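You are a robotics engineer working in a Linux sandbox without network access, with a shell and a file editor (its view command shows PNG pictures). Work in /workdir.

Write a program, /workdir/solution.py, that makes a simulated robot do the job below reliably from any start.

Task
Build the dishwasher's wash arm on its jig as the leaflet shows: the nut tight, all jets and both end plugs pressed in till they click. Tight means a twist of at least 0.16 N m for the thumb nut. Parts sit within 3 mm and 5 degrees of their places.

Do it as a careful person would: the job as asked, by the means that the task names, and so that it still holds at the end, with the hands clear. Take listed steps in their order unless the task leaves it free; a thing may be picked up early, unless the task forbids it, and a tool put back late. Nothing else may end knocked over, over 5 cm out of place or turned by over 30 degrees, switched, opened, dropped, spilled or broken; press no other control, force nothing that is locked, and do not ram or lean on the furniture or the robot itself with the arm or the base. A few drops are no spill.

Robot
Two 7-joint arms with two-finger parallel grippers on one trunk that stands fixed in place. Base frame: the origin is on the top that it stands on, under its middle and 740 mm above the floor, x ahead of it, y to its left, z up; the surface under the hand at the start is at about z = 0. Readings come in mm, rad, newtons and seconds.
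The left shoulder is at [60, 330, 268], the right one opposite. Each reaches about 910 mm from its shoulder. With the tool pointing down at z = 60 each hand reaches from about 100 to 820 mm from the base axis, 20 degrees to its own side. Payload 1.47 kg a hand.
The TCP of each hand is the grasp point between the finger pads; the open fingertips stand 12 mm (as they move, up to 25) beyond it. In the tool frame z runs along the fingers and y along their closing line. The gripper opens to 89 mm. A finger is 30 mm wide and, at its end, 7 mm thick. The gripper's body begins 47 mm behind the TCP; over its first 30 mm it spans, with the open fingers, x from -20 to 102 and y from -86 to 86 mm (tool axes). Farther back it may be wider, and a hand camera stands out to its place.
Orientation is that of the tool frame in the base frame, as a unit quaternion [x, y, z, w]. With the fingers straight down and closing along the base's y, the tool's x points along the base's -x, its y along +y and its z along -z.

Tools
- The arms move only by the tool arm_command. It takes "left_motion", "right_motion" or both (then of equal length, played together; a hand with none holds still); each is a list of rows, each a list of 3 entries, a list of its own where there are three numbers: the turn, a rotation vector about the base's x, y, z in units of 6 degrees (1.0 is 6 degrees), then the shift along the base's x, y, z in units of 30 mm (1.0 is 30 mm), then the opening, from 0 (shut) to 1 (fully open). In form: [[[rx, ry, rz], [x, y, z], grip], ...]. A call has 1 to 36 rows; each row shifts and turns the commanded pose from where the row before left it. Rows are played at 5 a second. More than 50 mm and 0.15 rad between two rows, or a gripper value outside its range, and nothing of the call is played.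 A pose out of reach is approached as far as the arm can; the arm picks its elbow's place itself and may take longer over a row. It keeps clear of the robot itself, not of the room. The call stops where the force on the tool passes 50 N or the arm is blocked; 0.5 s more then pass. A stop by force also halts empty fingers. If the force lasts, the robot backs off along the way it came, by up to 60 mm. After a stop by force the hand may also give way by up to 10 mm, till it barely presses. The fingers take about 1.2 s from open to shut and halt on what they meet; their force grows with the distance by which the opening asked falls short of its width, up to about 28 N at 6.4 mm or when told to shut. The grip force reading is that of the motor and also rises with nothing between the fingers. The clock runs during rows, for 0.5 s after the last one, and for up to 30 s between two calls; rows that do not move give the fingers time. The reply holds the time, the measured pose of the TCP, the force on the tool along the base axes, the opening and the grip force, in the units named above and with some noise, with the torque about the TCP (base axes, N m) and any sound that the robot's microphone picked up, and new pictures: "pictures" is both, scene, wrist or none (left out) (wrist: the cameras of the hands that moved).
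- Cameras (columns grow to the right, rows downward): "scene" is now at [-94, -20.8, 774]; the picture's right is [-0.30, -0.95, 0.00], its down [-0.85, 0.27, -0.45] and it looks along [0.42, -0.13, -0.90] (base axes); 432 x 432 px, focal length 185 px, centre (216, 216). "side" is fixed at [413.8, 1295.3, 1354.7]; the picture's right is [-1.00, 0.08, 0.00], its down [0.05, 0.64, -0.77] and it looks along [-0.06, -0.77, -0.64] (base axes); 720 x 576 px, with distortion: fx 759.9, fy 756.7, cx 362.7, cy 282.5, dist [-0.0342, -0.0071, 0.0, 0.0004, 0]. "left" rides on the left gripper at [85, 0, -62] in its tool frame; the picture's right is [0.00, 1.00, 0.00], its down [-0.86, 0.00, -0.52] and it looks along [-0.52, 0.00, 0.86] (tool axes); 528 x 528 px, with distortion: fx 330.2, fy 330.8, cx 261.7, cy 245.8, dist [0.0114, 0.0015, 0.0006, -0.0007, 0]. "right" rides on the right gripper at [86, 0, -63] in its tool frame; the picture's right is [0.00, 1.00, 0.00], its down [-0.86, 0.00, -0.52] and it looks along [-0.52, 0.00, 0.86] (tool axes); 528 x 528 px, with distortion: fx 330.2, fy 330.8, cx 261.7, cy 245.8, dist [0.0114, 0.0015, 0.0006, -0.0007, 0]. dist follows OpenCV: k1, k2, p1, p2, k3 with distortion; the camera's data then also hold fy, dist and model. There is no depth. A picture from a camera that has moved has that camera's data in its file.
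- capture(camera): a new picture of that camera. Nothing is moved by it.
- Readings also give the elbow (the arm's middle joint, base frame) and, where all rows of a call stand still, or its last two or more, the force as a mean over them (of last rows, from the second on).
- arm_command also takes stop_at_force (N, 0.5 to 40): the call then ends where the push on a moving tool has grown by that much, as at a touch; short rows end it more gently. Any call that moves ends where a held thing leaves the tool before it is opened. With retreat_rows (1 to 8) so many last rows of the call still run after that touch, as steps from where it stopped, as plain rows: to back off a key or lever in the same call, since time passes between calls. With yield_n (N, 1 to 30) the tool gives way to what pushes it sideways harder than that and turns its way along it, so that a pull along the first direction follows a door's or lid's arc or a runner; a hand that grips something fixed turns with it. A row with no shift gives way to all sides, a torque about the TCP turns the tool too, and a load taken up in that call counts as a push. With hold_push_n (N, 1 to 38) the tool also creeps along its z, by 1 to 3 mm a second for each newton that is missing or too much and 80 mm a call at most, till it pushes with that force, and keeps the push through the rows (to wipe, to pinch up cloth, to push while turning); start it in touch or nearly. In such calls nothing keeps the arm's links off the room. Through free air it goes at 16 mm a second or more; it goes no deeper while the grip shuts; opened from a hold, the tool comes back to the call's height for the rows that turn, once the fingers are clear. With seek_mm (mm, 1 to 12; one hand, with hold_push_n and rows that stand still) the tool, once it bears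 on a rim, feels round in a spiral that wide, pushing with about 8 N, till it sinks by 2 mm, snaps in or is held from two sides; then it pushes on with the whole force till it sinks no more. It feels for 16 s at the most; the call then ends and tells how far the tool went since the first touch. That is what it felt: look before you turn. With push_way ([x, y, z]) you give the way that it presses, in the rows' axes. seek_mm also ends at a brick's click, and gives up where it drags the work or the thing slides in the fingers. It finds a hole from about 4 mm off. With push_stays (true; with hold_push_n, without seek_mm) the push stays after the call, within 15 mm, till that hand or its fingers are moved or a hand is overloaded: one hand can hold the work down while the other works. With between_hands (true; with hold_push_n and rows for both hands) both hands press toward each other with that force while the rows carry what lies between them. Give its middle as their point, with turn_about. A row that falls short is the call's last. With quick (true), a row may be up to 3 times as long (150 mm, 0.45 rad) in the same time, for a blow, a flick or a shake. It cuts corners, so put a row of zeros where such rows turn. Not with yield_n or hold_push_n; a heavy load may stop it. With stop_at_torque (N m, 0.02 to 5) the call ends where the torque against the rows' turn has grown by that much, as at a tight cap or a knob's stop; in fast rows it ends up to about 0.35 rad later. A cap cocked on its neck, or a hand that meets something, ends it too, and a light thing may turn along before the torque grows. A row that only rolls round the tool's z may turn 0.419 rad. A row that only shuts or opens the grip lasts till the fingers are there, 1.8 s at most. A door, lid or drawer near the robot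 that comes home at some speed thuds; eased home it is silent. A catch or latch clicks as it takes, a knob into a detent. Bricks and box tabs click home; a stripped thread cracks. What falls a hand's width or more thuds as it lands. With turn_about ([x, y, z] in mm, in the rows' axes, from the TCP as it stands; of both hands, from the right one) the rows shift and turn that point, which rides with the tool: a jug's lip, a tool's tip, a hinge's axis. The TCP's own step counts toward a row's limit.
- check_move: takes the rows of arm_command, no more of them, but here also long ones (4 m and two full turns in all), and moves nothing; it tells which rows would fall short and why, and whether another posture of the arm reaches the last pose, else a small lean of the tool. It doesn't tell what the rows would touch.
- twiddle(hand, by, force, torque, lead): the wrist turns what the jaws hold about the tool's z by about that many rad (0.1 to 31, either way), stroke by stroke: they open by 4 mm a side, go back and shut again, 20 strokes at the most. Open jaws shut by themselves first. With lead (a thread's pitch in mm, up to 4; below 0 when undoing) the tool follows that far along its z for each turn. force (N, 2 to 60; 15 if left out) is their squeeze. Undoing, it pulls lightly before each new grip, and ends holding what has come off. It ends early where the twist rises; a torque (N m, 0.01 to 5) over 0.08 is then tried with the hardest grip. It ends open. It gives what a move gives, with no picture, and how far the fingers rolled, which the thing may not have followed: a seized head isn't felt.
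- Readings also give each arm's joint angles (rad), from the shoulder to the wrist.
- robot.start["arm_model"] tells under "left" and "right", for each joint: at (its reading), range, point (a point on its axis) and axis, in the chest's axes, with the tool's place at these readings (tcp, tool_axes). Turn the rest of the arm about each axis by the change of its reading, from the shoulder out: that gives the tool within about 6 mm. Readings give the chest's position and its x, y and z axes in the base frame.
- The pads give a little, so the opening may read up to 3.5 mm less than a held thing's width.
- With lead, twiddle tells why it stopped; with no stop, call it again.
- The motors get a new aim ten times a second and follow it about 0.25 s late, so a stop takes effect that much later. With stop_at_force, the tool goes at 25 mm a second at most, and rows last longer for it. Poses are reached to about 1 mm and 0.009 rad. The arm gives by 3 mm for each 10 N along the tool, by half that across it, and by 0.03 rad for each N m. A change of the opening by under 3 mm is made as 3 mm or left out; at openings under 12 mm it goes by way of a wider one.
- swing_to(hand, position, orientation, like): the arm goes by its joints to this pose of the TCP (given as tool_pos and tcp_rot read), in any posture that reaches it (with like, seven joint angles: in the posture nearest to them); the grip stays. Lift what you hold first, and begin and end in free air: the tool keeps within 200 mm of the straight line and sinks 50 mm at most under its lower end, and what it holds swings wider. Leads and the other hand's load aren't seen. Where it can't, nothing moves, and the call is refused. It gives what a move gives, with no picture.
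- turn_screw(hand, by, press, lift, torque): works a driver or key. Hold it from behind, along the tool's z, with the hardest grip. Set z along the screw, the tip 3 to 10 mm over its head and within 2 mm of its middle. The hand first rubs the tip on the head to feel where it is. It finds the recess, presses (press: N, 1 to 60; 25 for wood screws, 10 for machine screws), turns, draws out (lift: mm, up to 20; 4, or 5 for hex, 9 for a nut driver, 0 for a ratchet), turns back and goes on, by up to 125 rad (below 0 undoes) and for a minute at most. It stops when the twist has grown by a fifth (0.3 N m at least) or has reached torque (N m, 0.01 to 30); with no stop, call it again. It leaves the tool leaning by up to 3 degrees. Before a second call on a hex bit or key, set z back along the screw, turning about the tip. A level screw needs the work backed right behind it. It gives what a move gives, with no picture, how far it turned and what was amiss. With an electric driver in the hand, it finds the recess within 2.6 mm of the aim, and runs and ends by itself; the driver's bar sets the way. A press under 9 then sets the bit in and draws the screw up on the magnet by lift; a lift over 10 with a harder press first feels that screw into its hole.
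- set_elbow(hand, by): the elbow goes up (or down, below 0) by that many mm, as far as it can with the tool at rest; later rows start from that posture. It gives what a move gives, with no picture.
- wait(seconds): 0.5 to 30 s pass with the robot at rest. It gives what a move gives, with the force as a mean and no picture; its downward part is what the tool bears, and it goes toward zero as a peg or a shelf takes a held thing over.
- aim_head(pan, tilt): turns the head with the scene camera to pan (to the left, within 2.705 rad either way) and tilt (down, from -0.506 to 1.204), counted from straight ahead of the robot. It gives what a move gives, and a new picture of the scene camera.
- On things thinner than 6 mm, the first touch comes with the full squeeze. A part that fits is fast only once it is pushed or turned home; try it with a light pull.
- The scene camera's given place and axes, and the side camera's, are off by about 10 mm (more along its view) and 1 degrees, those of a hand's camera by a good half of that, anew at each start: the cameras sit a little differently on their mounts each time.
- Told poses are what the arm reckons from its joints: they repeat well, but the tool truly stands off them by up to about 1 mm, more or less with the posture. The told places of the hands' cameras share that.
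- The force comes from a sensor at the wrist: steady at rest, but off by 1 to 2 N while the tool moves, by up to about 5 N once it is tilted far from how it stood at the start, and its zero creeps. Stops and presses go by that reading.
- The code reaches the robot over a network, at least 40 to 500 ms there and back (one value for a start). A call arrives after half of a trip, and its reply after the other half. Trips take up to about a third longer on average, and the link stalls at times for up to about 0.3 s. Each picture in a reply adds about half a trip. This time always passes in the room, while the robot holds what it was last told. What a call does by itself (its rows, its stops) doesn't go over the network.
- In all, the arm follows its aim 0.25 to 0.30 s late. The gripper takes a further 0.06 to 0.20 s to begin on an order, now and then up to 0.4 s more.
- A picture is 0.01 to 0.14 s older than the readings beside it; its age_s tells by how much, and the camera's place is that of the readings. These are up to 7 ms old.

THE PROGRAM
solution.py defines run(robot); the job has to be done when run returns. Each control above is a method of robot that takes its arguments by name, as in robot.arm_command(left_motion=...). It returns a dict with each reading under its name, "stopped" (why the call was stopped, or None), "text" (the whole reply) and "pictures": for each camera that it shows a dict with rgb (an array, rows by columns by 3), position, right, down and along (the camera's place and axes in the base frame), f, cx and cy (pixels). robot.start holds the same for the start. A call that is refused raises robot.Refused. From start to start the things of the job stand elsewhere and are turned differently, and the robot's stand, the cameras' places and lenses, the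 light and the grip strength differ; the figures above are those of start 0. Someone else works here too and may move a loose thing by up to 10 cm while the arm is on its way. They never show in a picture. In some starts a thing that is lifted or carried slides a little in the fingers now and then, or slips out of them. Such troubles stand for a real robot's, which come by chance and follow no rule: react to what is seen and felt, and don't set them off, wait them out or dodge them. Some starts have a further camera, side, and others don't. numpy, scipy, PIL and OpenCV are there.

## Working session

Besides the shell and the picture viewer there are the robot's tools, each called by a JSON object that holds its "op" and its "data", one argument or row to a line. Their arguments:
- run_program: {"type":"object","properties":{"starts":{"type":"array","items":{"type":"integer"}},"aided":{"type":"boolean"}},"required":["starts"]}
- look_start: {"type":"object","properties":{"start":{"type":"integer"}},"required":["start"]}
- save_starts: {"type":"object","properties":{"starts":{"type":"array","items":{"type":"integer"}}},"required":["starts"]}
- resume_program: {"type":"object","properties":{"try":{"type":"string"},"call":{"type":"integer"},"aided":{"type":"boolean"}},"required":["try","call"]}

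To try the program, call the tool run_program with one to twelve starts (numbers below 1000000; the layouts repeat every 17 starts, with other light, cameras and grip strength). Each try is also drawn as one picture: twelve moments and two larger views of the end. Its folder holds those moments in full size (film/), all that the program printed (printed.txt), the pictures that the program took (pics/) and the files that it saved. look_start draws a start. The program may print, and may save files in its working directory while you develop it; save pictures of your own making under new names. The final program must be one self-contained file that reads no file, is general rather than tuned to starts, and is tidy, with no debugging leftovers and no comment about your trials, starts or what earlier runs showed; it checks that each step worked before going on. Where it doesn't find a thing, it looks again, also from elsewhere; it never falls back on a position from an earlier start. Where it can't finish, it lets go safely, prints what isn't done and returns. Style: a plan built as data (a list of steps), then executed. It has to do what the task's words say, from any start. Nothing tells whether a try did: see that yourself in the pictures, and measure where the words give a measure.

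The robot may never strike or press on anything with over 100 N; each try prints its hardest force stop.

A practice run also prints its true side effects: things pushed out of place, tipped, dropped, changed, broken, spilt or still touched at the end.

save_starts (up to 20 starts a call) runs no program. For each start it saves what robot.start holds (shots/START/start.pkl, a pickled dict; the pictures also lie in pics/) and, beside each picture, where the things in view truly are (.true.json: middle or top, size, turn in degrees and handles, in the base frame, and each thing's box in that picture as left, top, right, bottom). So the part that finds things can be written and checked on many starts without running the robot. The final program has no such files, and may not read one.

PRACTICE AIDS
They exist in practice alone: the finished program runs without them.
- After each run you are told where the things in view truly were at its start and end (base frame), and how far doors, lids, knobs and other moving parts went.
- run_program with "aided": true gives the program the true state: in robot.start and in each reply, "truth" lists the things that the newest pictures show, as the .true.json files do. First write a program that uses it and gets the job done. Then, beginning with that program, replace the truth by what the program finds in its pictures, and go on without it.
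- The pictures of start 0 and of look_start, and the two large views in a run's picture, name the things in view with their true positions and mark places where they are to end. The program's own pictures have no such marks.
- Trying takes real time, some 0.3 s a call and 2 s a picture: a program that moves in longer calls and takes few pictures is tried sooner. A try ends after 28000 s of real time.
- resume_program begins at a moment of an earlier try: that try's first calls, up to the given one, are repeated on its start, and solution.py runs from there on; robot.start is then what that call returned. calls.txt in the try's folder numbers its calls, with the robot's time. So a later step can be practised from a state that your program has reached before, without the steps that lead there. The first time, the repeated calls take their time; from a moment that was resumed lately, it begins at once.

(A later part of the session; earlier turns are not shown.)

```bash
cd /workdir && wc -l dev/p*.py dev/dbg.py dev/inj.py && cat mk.sh
```

```text
  292 dev/p1.py
  227 dev/p2.py
  463 dev/p3.py
  788 dev/p4.py
   74 dev/dbg.py
   28 dev/inj.py
 1872 total
#!/bin/sh
# ./mk.sh [extra dev files]  -> solution.py ; ./mk.sh final -> without the development wrapper
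cd /workdir
if [ "$1" = final ]; then cat dev/p1.py dev/p2.py dev/p3.py dev/p4.py > solution.py
else cat dev/p1.py dev/p2.py dev/p3.py dev/p4.py dev/dbg.py "$@" > solution.py; fi
python3 -c "import runpy; runpy.run_path('solution.py')" && wc -l solution.py
```

```bash
cd /workdir && cat dev/p1.py dev/p2.py
```

```text
"""Builds the dishwasher's wash arm on its jig, as the leaflet shows.

The job is the list PLAN at the end of this file. Everything is found with the two hand
cameras, which are first calibrated on the holes of the wash arm. Lengths are in mm and angles
in degrees, in the robot's base frame unless said otherwise.
"""
import itertools
from contextlib import suppress
from dataclasses import dataclass, field

import cv2
import numpy as np
from scipy.ndimage import binary_fill_holes, map_coordinates
from scipy.optimize import least_squares
from scipy.spatial.transform import Rotation

# ------------------------------------------------------------------------------------ geometry

UP = np.array([0.0, 0.0, 1.0])
TOOL_DOWN = np.diag([-1.0, 1.0, -1.0])


def unit(v):
    return np.asarray(v, float) / np.linalg.norm(v, axis=-1, keepdims=True)


def wrap(angle):
    return (angle + 180) % 360 - 180


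def bearing(v):
    return np.degrees(np.arctan2(v[1], v[0]))


def heading(angle):
    return np.array([np.cos(np.radians(angle)), np.sin(np.radians(angle)), 0.0])


def corner_angle(a, b, opposite):
    """The angle between the sides a and b of a triangle."""
    return np.degrees(np.arccos(np.clip((a * a + b * b - opposite * opposite) / (2 * a * b), -1, 1)))


def turn(rotvec):
    return Rotation.from_rotvec(np.radians(rotvec)).as_matrix()


def turn_onto(a, b):
    """The smallest rotation that takes direction a to direction b."""
    axis = np.cross(a, b)
    size = np.linalg.norm(axis)
    if size < 1e-9:
        return np.eye(3) if np.dot(a, b) > 0 else turn(180 * unit(np.cross(a, [0.6, 0.8, 0.01])))
    return turn(axis / size * np.degrees(np.arctan2(size, np.dot(a, b))))


def attitude(yaw, pitch=0.0, roll=0.0):
    """A tool orientation. At yaw 0 the camera looks along +x; pitch swings the fingers that way."""
    return Rotation.from_euler("ZYX", [yaw, -pitch, roll], degrees=True).as_matrix() @ TOOL_DOWN


def angles(R):
    """The yaw, pitch and roll of a tool orientation."""
    return Rotation.from_matrix(R @ TOOL_DOWN).as_euler("ZYX", degrees=True) * [1, -1, 1]


class Pose:
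    """A position p and a rotation matrix R. Calling it carries points out of its frame."""

    def __init__(self, p=(0, 0, 0), R=np.eye(3)):
        self.p, self.R = np.array(p, float), np.array(R, float)

    def __call__(self, points):
        return np.asarray(points, float) @ self.R.T + self.p

    def __mul__(self, other):
        return Pose(self(other.p), self.R @ other.R)

    def inverse(self):
        return Pose(-self.R.T @ self.p, self.R.T)

    def shifted(self, shift):
        return Pose(self.p + shift, self.R)

    def at_height(self, z):
        return Pose([*self.p[:2], z], self.R)

    def toward(self, other, share):
        swing = Rotation.from_matrix(other.R @ self.R.T).as_rotvec(degrees=True)
        return Pose(self.p + share * (other.p - self.p), turn(share * swing) @ self.R)

    def error_to(self, other):
        swing = Rotation.from_matrix(other.R @ self.R.T).magnitude()
        return np.linalg.norm(other.p - self.p), np.degrees(swing)

    @property
    def axis(self):
        return self.R[:, 2]


def flat_pose(x, y, z, yaw):
    return Pose([x, y, z], turn(yaw * UP))


def disc(radius, z=0.0):
    """Points round a level circle."""
    around = np.linspace(0, 2 * np.pi, 32, endpoint=False)
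    return np.column_stack([radius * np.cos(around), radius * np.sin(around), np.full(32, float(z))])


def corners(low, high):
    return np.array(list(itertools.product(*zip(low, high))), float)


def box_points(low, high, spacing):
    """Points all over the faces of a box."""
    ticks = [np.linspace(a, b, int(abs(b - a) / spacing) + 2) for a, b in zip(low, high)]
    grid = np.stack(np.meshgrid(*ticks), -1).reshape(-1, 3)
    return grid[(np.isclose(grid, low) | np.isclose(grid, high)).any(1)]


class Solid:
    """An obstacle: a box between two corners in a frame, widened in x and y by a radius."""

    def __init__(self, frame, low, high, radius=0.0):
        self.local = frame.inverse()
        self.middle, self.half = np.add(low, high) / 2, np.abs(np.subtract(high, low)) / 2
        self.radius = radius
        rim = disc(radius)[::2] if radius else np.zeros((1, 3))
        self.hull = frame(np.unique(box_points(low, high, 80), axis=0)[:, None] + rim).reshape(-1, 3)

    def distance(self, points):
        q = np.abs(self.local(points) - self.middle) - self.half
        side = (np.linalg.norm(np.maximum(q[:, :2], 0), axis=1)
                + np.minimum(q[:, :2].max(1), 0) - self.radius)
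        return (np.hypot(np.maximum(side, 0), np.maximum(q[:, 2], 0))
                + np.minimum(np.maximum(side, q[:, 2]), 0))


def post(frame, radius, bottom, top):
    return Solid(frame, (0, 0, bottom), (0, 0, top), radius)


def clearance(points, solids, enough=25.0):
    """The least distance from the points to the solids, up to `enough`."""
    middle = (points.min(0) + points.max(0)) / 2
    reach = np.linalg.norm(points - middle, axis=1).max() + enough
    near = [s for s in solids if s.distance(middle[None])[0] < reach]
    return min([enough] + [s.distance(points).min() for s in near])


# ----------------------------------------------------------------------------------- the things

@dataclass(frozen=True)
class Kind:
    """A turned part. Its frame has z along its axis and the origin on the face that bears."""
    name: str
    colour: str
    radius: float
    height: float
    top_radius: float
    taper: float = 0.0
    stem_radius: float = 0.0
    stem: float = 0.0

    def pieces(self):
        """The corners of its convex pieces."""
        head = [(self.radius, 0), (self.radius, self.height - self.taper),
                (self.top_radius, self.height)]
        stem = [(self.stem_radius, -self.stem), (self.stem_radius, 0)]
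        return [np.concatenate([disc(r, z) for r, z in profile])
                for profile in ([head, stem] if self.stem else [head])]

    @property
    def middle(self):
        return (self.height - self.stem) / 2 * UP


RING = Kind("bearing ring", "brown", 15.4, 9, 15.4)
NUT = Kind("thumb nut", "green", 17.0, 18, 17.0)
BLUE_JET = Kind("blue jet", "blue", 8.5, 16, 4.5, 4, 4.2, 10)
ORANGE_JET = Kind("orange jet", "orange", 10.5, 16, 6.5, 4, 5.8, 10)
PLUG = Kind("end plug", "black", 10.4, 21, 8.9, 1.5, 5.6, 12)
WASH_ARM = Kind("wash arm", "steel", 27, 24, 27)
JETS = (BLUE_JET, ORANGE_JET)

# The wash arm and the jig have their long side along their y.
ARM_END = 190.0
ARM_HOLES = {0: 6.3, 42: 4.6, -42: 4.6, 77: 4.6, -77: 4.6, 112: 4.6, -112: 4.6,
             152: 6.3, -152: 6.3}
ARM_WIDTHS = ((70, 27), (110, 23), (ARM_END, 19))
PLATE_TOP, COLLAR_TOP, COLLAR_RADIUS = 10.0, 30.0, 19.0
SPINDLE_SHOULDER, SPINDLE_TOP = 71.5, 84.0
ARM_SEAT = COLLAR_TOP + RING.height
ARM_TOP = ARM_SEAT + WASH_ARM.height
NUT_SEAT = ARM_TOP + RING.height
TRAY_TOP, TRAY_RIM = 16.0, 24.0


@dataclass(eq=False)
class Part:
    """A part that is "loose", "fitted" or "lost"; a lost one keeps the pose where it was last."""
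    kind: Kind
    pose: Pose = None
    state: str = "lost"
    failed_grasps: list = field(default_factory=list)
    pressed_home: int = 0

    @property
    def middle(self):
        return self.pose(self.kind.middle)

    @property
    def lying(self):
        return abs(self.pose.axis[2]) < 0.7

    @property
    def upset(self):
        """Whether it must be turned over before it can be fitted."""
        return not self.lying if self.kind is PLUG else self.pose.axis[2] < 0.7

    def is_at(self, seat, across, along):
        x, y, z = seat.inverse()(self.pose.p)
        return np.hypot(x, y) < across and abs(z) < along and abs(self.pose.axis @ seat.axis) > 0.9

    def solids(self):
        kind = self.kind
        if kind is WASH_ARM:
            return [Solid(self.pose, (-w, -y, 0), (w, y, kind.height)) for y, w in ARM_WIDTHS]
        return [post(self.pose, kind.radius, 0, kind.height),
                post(self.pose, kind.stem_radius, -kind.stem, 0)]

    def points(self):
        """Points on its surface, in its own frame."""
        if self.kind is WASH_ARM:
            return np.concatenate([box_points((-w, -y, 0), (w, y, self.kind.height), 12)
                                   for y, w in ARM_WIDTHS])
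        return np.concatenate(self.kind.pieces())[::2]


def jig_solids(jig):
    solids = [Solid(jig, (-40, -160, 0), (40, 160, PLATE_TOP)), post(jig, COLLAR_RADIUS, 0, COLLAR_TOP),
              post(jig, 6, 0, SPINDLE_TOP)]
    for end in (-1, 1):
        solids.append(Solid(jig, (-25, 125 * end, 0), (25, 145 * end, ARM_SEAT)))
        solids += [Solid(jig, (17 * s, 125 * end, 0), (25 * s, 145 * end, 56)) for s in (-1, 1)]
    return solids


def wall_solid(jig):
    """The work top ends at a wall, beyond the jets' tray."""
    return Solid(jig, (-700, -600, 0), (700, -465, 900))


def leaflet_solids(foot):
    """The leaflet on its stand; `foot` is the middle of its lower edge, with x pointing back."""
    sheet = foot * Pose(R=turn([0, 27, 0]))
    return [Solid(sheet, (0, -215, 0), (25, 215, 300)), Solid(foot, (135, -215, 0), (200, 215, 265)),
            Solid(foot, (70, -215, 0), (200, 215, 120))]


SHOULDERS = {"left": np.array([60.0, 330.0, 0.0]), "right": np.array([60.0, -330.0, 0.0])}
WORK_TOP = Solid(Pose(), (-300, -900, -80), (1100, 900, 0))
ROBOT_SOLIDS = [Solid(Pose(), (-60, -29, 0), (80, 29, 102)), post(Pose(), 57, 0, 20),
                Solid(Pose(), (-150, -30, 0), (30, 30, 750)),
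                *(post(Pose(p), 66, 0, 330) for p in SHOULDERS.values())]


def fingertip(opening):
    """How far the fingertips stand beyond the TCP."""
    return np.interp(opening, [0, 18, 31, 44, 62, 89], [24.3, 25.3, 25.1, 23.8, 20.6, 12.4])


def finger_boxes(opening):
    """The corners of the boxes that make up both fingers, in the tool frame."""
    h, tip = opening / 2, fingertip(opening)
    finger = [(15, h + 7, tip - 14, tip), (15, h + 12, tip - 38, tip - 14),
              (15, h + 20, tip - 52, tip - 38), (18, h + 36, tip - 62, tip - 52),
              (20, min(h + 52, 86), tip - 95, tip - 62)]
    return [((-x, side * h, z0), (x, side * y, z1)) for x, y, z0, z1 in finger for side in (-1, 1)]


HAND_POINTS = np.concatenate([box_points(low, high, 11) for low, high in (
    ((-20, -52, -77), (37, 52, -47)), ((-38, -52, -170), (38, 52, -77)),
    ((-58, -25, -115), (-38, 25, -78)), ((70, -16, -102), (116, 16, -52)),
    ((38, -16, -125), (70, 16, -75)), ((-48, -48, -300), (48, 48, -170)))])


def gripper_points(opening):
    return np.concatenate([HAND_POINTS] + [box_points(*box, 7) for box in finger_boxes(opening)])


# --------------------------------------------------------------------------------------- motion

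FULL_OPENING = 88.8
REACH = 730.0
SHOULDER_HEIGHT, UPPER_ARM, FOREARM, WRIST_OFFSET, WRIST_TO_TCP = 268.0, 298.0, 351.0, 76.0, 247.0
UPPER_ARM_KINK, FOREARM_KINK = 10.2, 12.7
GIVE = np.array([0.15, 0.15, 0.3])
PRESS_FORCE = 33.0
CAMERA, LINE_OF_SIGHT = np.array([85.0, 0.0, -62.0]), unit([-0.52, 0.0, 0.86])


class Trouble(Exception):
    """Something did not go as planned; the step may be tried again."""


class DeadEnd(Trouble):
    """Trouble that another try would not mend."""


def viewpoint(point, distance, yaw, pitch):
    """The tool pose from which the hand's camera looks at a point."""
    R = attitude(yaw, pitch)
    return Pose(point - R @ (CAMERA + distance * LINE_OF_SIGHT), R)


class Hand:
    """One arm with its gripper. Moves are reckoned from the measured pose and then checked."""

    def __init__(self, robot, side, readings):
        self.robot, self.side, self.readings = robot, side, readings
        self.shoulder, self.outward = SHOULDERS[side], np.sign(SHOULDERS[side][1])
        self.opening = FULL_OPENING
        self.mount = np.zeros(6)
        self.part = None
        self.hold = None
        self.clicked = False
        self.rest_force = np.zeros(3)

    def reading(self, name):
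        return np.array(self.readings[f"{self.side}_{name}"], float)

    @property
    def pose(self):
        return Pose(self.reading("tool_pos"), Rotation.from_quat(self.reading("tcp_rot")).as_matrix())

    @property
    def width(self):
        return float(self.reading("gripper_width"))

    def twist(self, pose):
        """The wrist's turn in a pose, from 0 at one end of its travel to 360 at the other."""
        return (angles(pose.R)[0] - bearing(pose.p - self.shoulder)) % 360

    def span(self, point):
        return np.linalg.norm((point - self.shoulder)[:2])

    def posture(self, pose):
        """The joint angles, elbow and wrist with which the arm reaches a pose without leaning sideways.

        The angles are those of the right arm; on the left one, every other joint counts the other way.
        """
        shoulder = self.shoulder + SHOULDER_HEIGHT * UP
        flange = pose.p - WRIST_TO_TCP * pose.axis - shoulder
        forearm = turn_onto(UP, heading(bearing(flange)))
        for _ in range(3):
            wrist = flange - WRIST_OFFSET * unit(np.cross(pose.axis, np.cross(forearm[:, 2], pose.axis)))
            reach = np.linalg.norm(wrist)
            slope = np.degrees(np.arccos(wrist[2] / reach))
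            lean = slope - corner_angle(UPPER_ARM, reach, FOREARM)
            dip = slope + corner_angle(FOREARM, reach, UPPER_ARM) + FOREARM_KINK
            forearm = Rotation.from_euler("ZY", [bearing(wrist), dip], degrees=True).as_matrix()
        swivel, bend, roll = Rotation.from_matrix(forearm.T @ pose.R).as_euler("ZYZ", degrees=True)
        elbow = UPPER_ARM * turn(lean * forearm[:, 1]) @ UP
        lean -= UPPER_ARM_KINK
        return np.array([bearing(wrist), lean, 0, dip - lean, swivel, bend, wrap(roll + 180)]), shoulder + elbow, shoulder + wrist

    def strain(self, pose):
        """Positive where the elbow would lean back into the room, or the arm fold up, or the wrist flip."""
        (swing, lean, _, fold, swivel, bend, _), _, _ = self.posture(pose)
        most_lean = np.interp(swing * self.outward, [10, 30], [37, 52])
        return 5 * max(-lean - most_lean, fold - 177, 2 * (15 - bend), abs(swivel) - 120)

    def forearm(self, pose):
        return np.linspace(*self.posture(pose)[1:], 8)

    @property
    def elbow_out(self):
        """How far the elbow sticks out sideways while it is not ahead of the shoulder."""
        x, y, _ = self.reading("elbow") - self.shoulder
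        return y * self.outward - max(x, 0)

    def order(self, control, **arguments):
        try:
            reply = getattr(self.robot, control)(**arguments)
        except self.robot.Refused as refusal:
            raise Trouble(f"the robot refused: {refusal}") from refusal
        self.readings.update(reply)
        self.clicked |= "snap" in reply["text"]
        if self.part and "left the tool" in (reply["stopped"] or ""):
            raise Trouble(f"the {self.part_with('lost').kind.name} slipped out")
        return reply

    def part_with(self, state):
        """Notes that the held part is no longer held, and returns it."""
        part, self.part = self.part, None
        part.pose, part.state = self.pose * self.hold, state
        return part

    def play(self, rows, **options):
        for first in range(0, len(rows), 36):
            reply = self.order("arm_command", **{f"{self.side}_motion": rows[first:first + 36]},
                               **options)
            if reply["stopped"]:
                break
        return reply

    def row(self, shift=(0, 0, 0), swing=(0, 0, 0)):
        return [[float(a) / 6 for a in swing], [float(a) / 30 for a in shift],
                self.opening / FULL_OPENING]

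    def rows(self, poses):
        rows = []
        for a, b in zip([self.pose] + poses, poses):
            rows.append(self.row(b.p - a.p, Rotation.from_matrix(b.R @ a.R.T).as_rotvec(degrees=True)))
        return rows

    def path(self, corners, step=45.0, unwind=True):
        """Poses through the corners. With `unwind` the wrist turns the way that its travel allows."""
        poses, here = [], self.pose
        wrist = np.degrees(self.reading("joint angles")[6]) * self.outward
        twist = wrist + 180 + wrap(self.twist(here) - wrist - 180)
        for there in corners:
            change = wrap(self.twist(there) - twist)
            if unwind and not -8 < twist + change < 368:
                change = self.twist(there) - twist
            sweep = wrap(bearing(there.p - self.shoulder) - bearing(here.p - self.shoulder))
            start, end = angles(here.R), angles(there.R)
            end[0] = start[0] + change + sweep
            count = int(max(np.linalg.norm(there.p - here.p) / step,
                            np.linalg.norm(end - start) / 8)) + 1
            poses += [Pose(here.p + (there.p - here.p) * k, attitude(*(start + (end - start) * k)))
                      for k in np.arange(1, count + 1) / count]
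            here, twist = there, twist + change
        return poses

    def can_follow(self, poses):
        rows = self.rows(poses[:-1][::len(poses) // 34 + 1] + poses[-1:])
        try:
            return "fall short" not in self.robot.check_move(**{f"{self.side}_motion": rows})["text"]
        except self.robot.Refused:
            return False

    def follow(self, poses):
        """Moves through some poses. If it is stopped, it backs off along them."""
        way = [self.pose] + poses
        stopped = self.play(self.rows(poses) + [self.row()])["stopped"]
        if stopped:
            reached = np.argmin([sum(self.pose.error_to(pose)) for pose in way])
            self.play(self.rows(self.path(way[reached::-1][:3], 20, unwind=False)))
            raise Trouble(f"the {self.side} hand was stopped: {stopped}")

    def go(self, goal, within=2.5):
        """Moves straight to a pose in free air and corrects until it is there."""
        for _ in range(5):
            distance, swing = self.pose.error_to(goal)
            if distance <= within and swing <= 0.7 * within:
                return
            self.follow(self.path([goal if distance > 3 else self.pose.toward(goal, 0.65)], unwind=False))
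        distance, swing = self.pose.error_to(goal)
        if distance > within + 2 or swing > 2.5:
            raise Trouble(f"the {self.side} hand did not reach its goal")

    def straighten(self):
        """Brings the elbow back over the line from shoulder to hand, clear of the room."""
        here, mirror = self.pose, -self.outward
        like = np.radians(self.posture(here)[0]) * [mirror, 1, mirror, 1, mirror, 1, mirror]
        change = np.abs(like - self.reading("joint angles"))
        if change[2] > 0.3 and (change.max() < 1.2 or here.p[2] > 250):
            with suppress(Trouble):
                self.order("swing_to", hand=self.side, position=here.p.tolist(), like=like.tolist(),
                           orientation=Rotation.from_matrix(here.R).as_quat().tolist())

    def shift(self, shift, step=45.0, **options):
        count = int(np.linalg.norm(shift) / step) + 1
        return self.play([self.row(np.asarray(shift) / count)] * count + [self.row()], **options)

    def feel(self, shift, force=5.0, step=4.0):
        """Moves slowly out of free air until it touches. Returns whether it did."""
        self.clicked, self.rest_force = False, self.reading("contact_force")
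        return bool(self.shift(shift, step, stop_at_force=force)["stopped"])

    def press(self, goal, way, rim=np.inf):
        """Pushes toward a pose in growing steps, straight and without side load, until it clicks.

        Gives up early if it is held up farther off than `rim`. Returns how far short it stays.
        """
        give = goal.R @ np.diag(GIVE) @ goal.R.T
        for _ in range(14):
            force, gap = self.reading("contact_force") - self.rest_force, (goal.p - self.pose.p) @ way
            push = -force @ way
            if self.clicked or gap < -6 or push > (12 if gap > rim else PRESS_FORCE):
                break
            swing = Rotation.from_matrix(goal.R @ self.pose.R.T).as_rotvec(degrees=True)
            step = give @ (min(12, PRESS_FORCE + 4 - push) * way + 0.7 * (force + push * way))
            if self.play([self.row(step, 0.7 * swing)])["stopped"]:
                break
        self.shift(give @ (self.reading("contact_force") - self.rest_force))
        return gap

    def seek(self, way, force, radius):
        """Feels round for a hole while it pushes along a way."""
        self.play([self.row()] * 3, hold_push_n=force, seek_mm=radius, push_way=way.tolist())

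    def jaws(self, opening):
        self.opening = float(np.clip(opening, 0, FULL_OPENING))
        self.play([self.row()] * 3)

    def look(self):
        picture = self.robot.capture(camera=self.side)["pictures"][self.side]
        return View(picture, self.pose, self.width, self.mount)

    def body(self):
        """Points on the hand and on what it holds, in the tool frame."""
        points = gripper_points(self.width if self.part else self.opening)
        return np.concatenate([points, self.hold(self.part.points())]) if self.part else points
```

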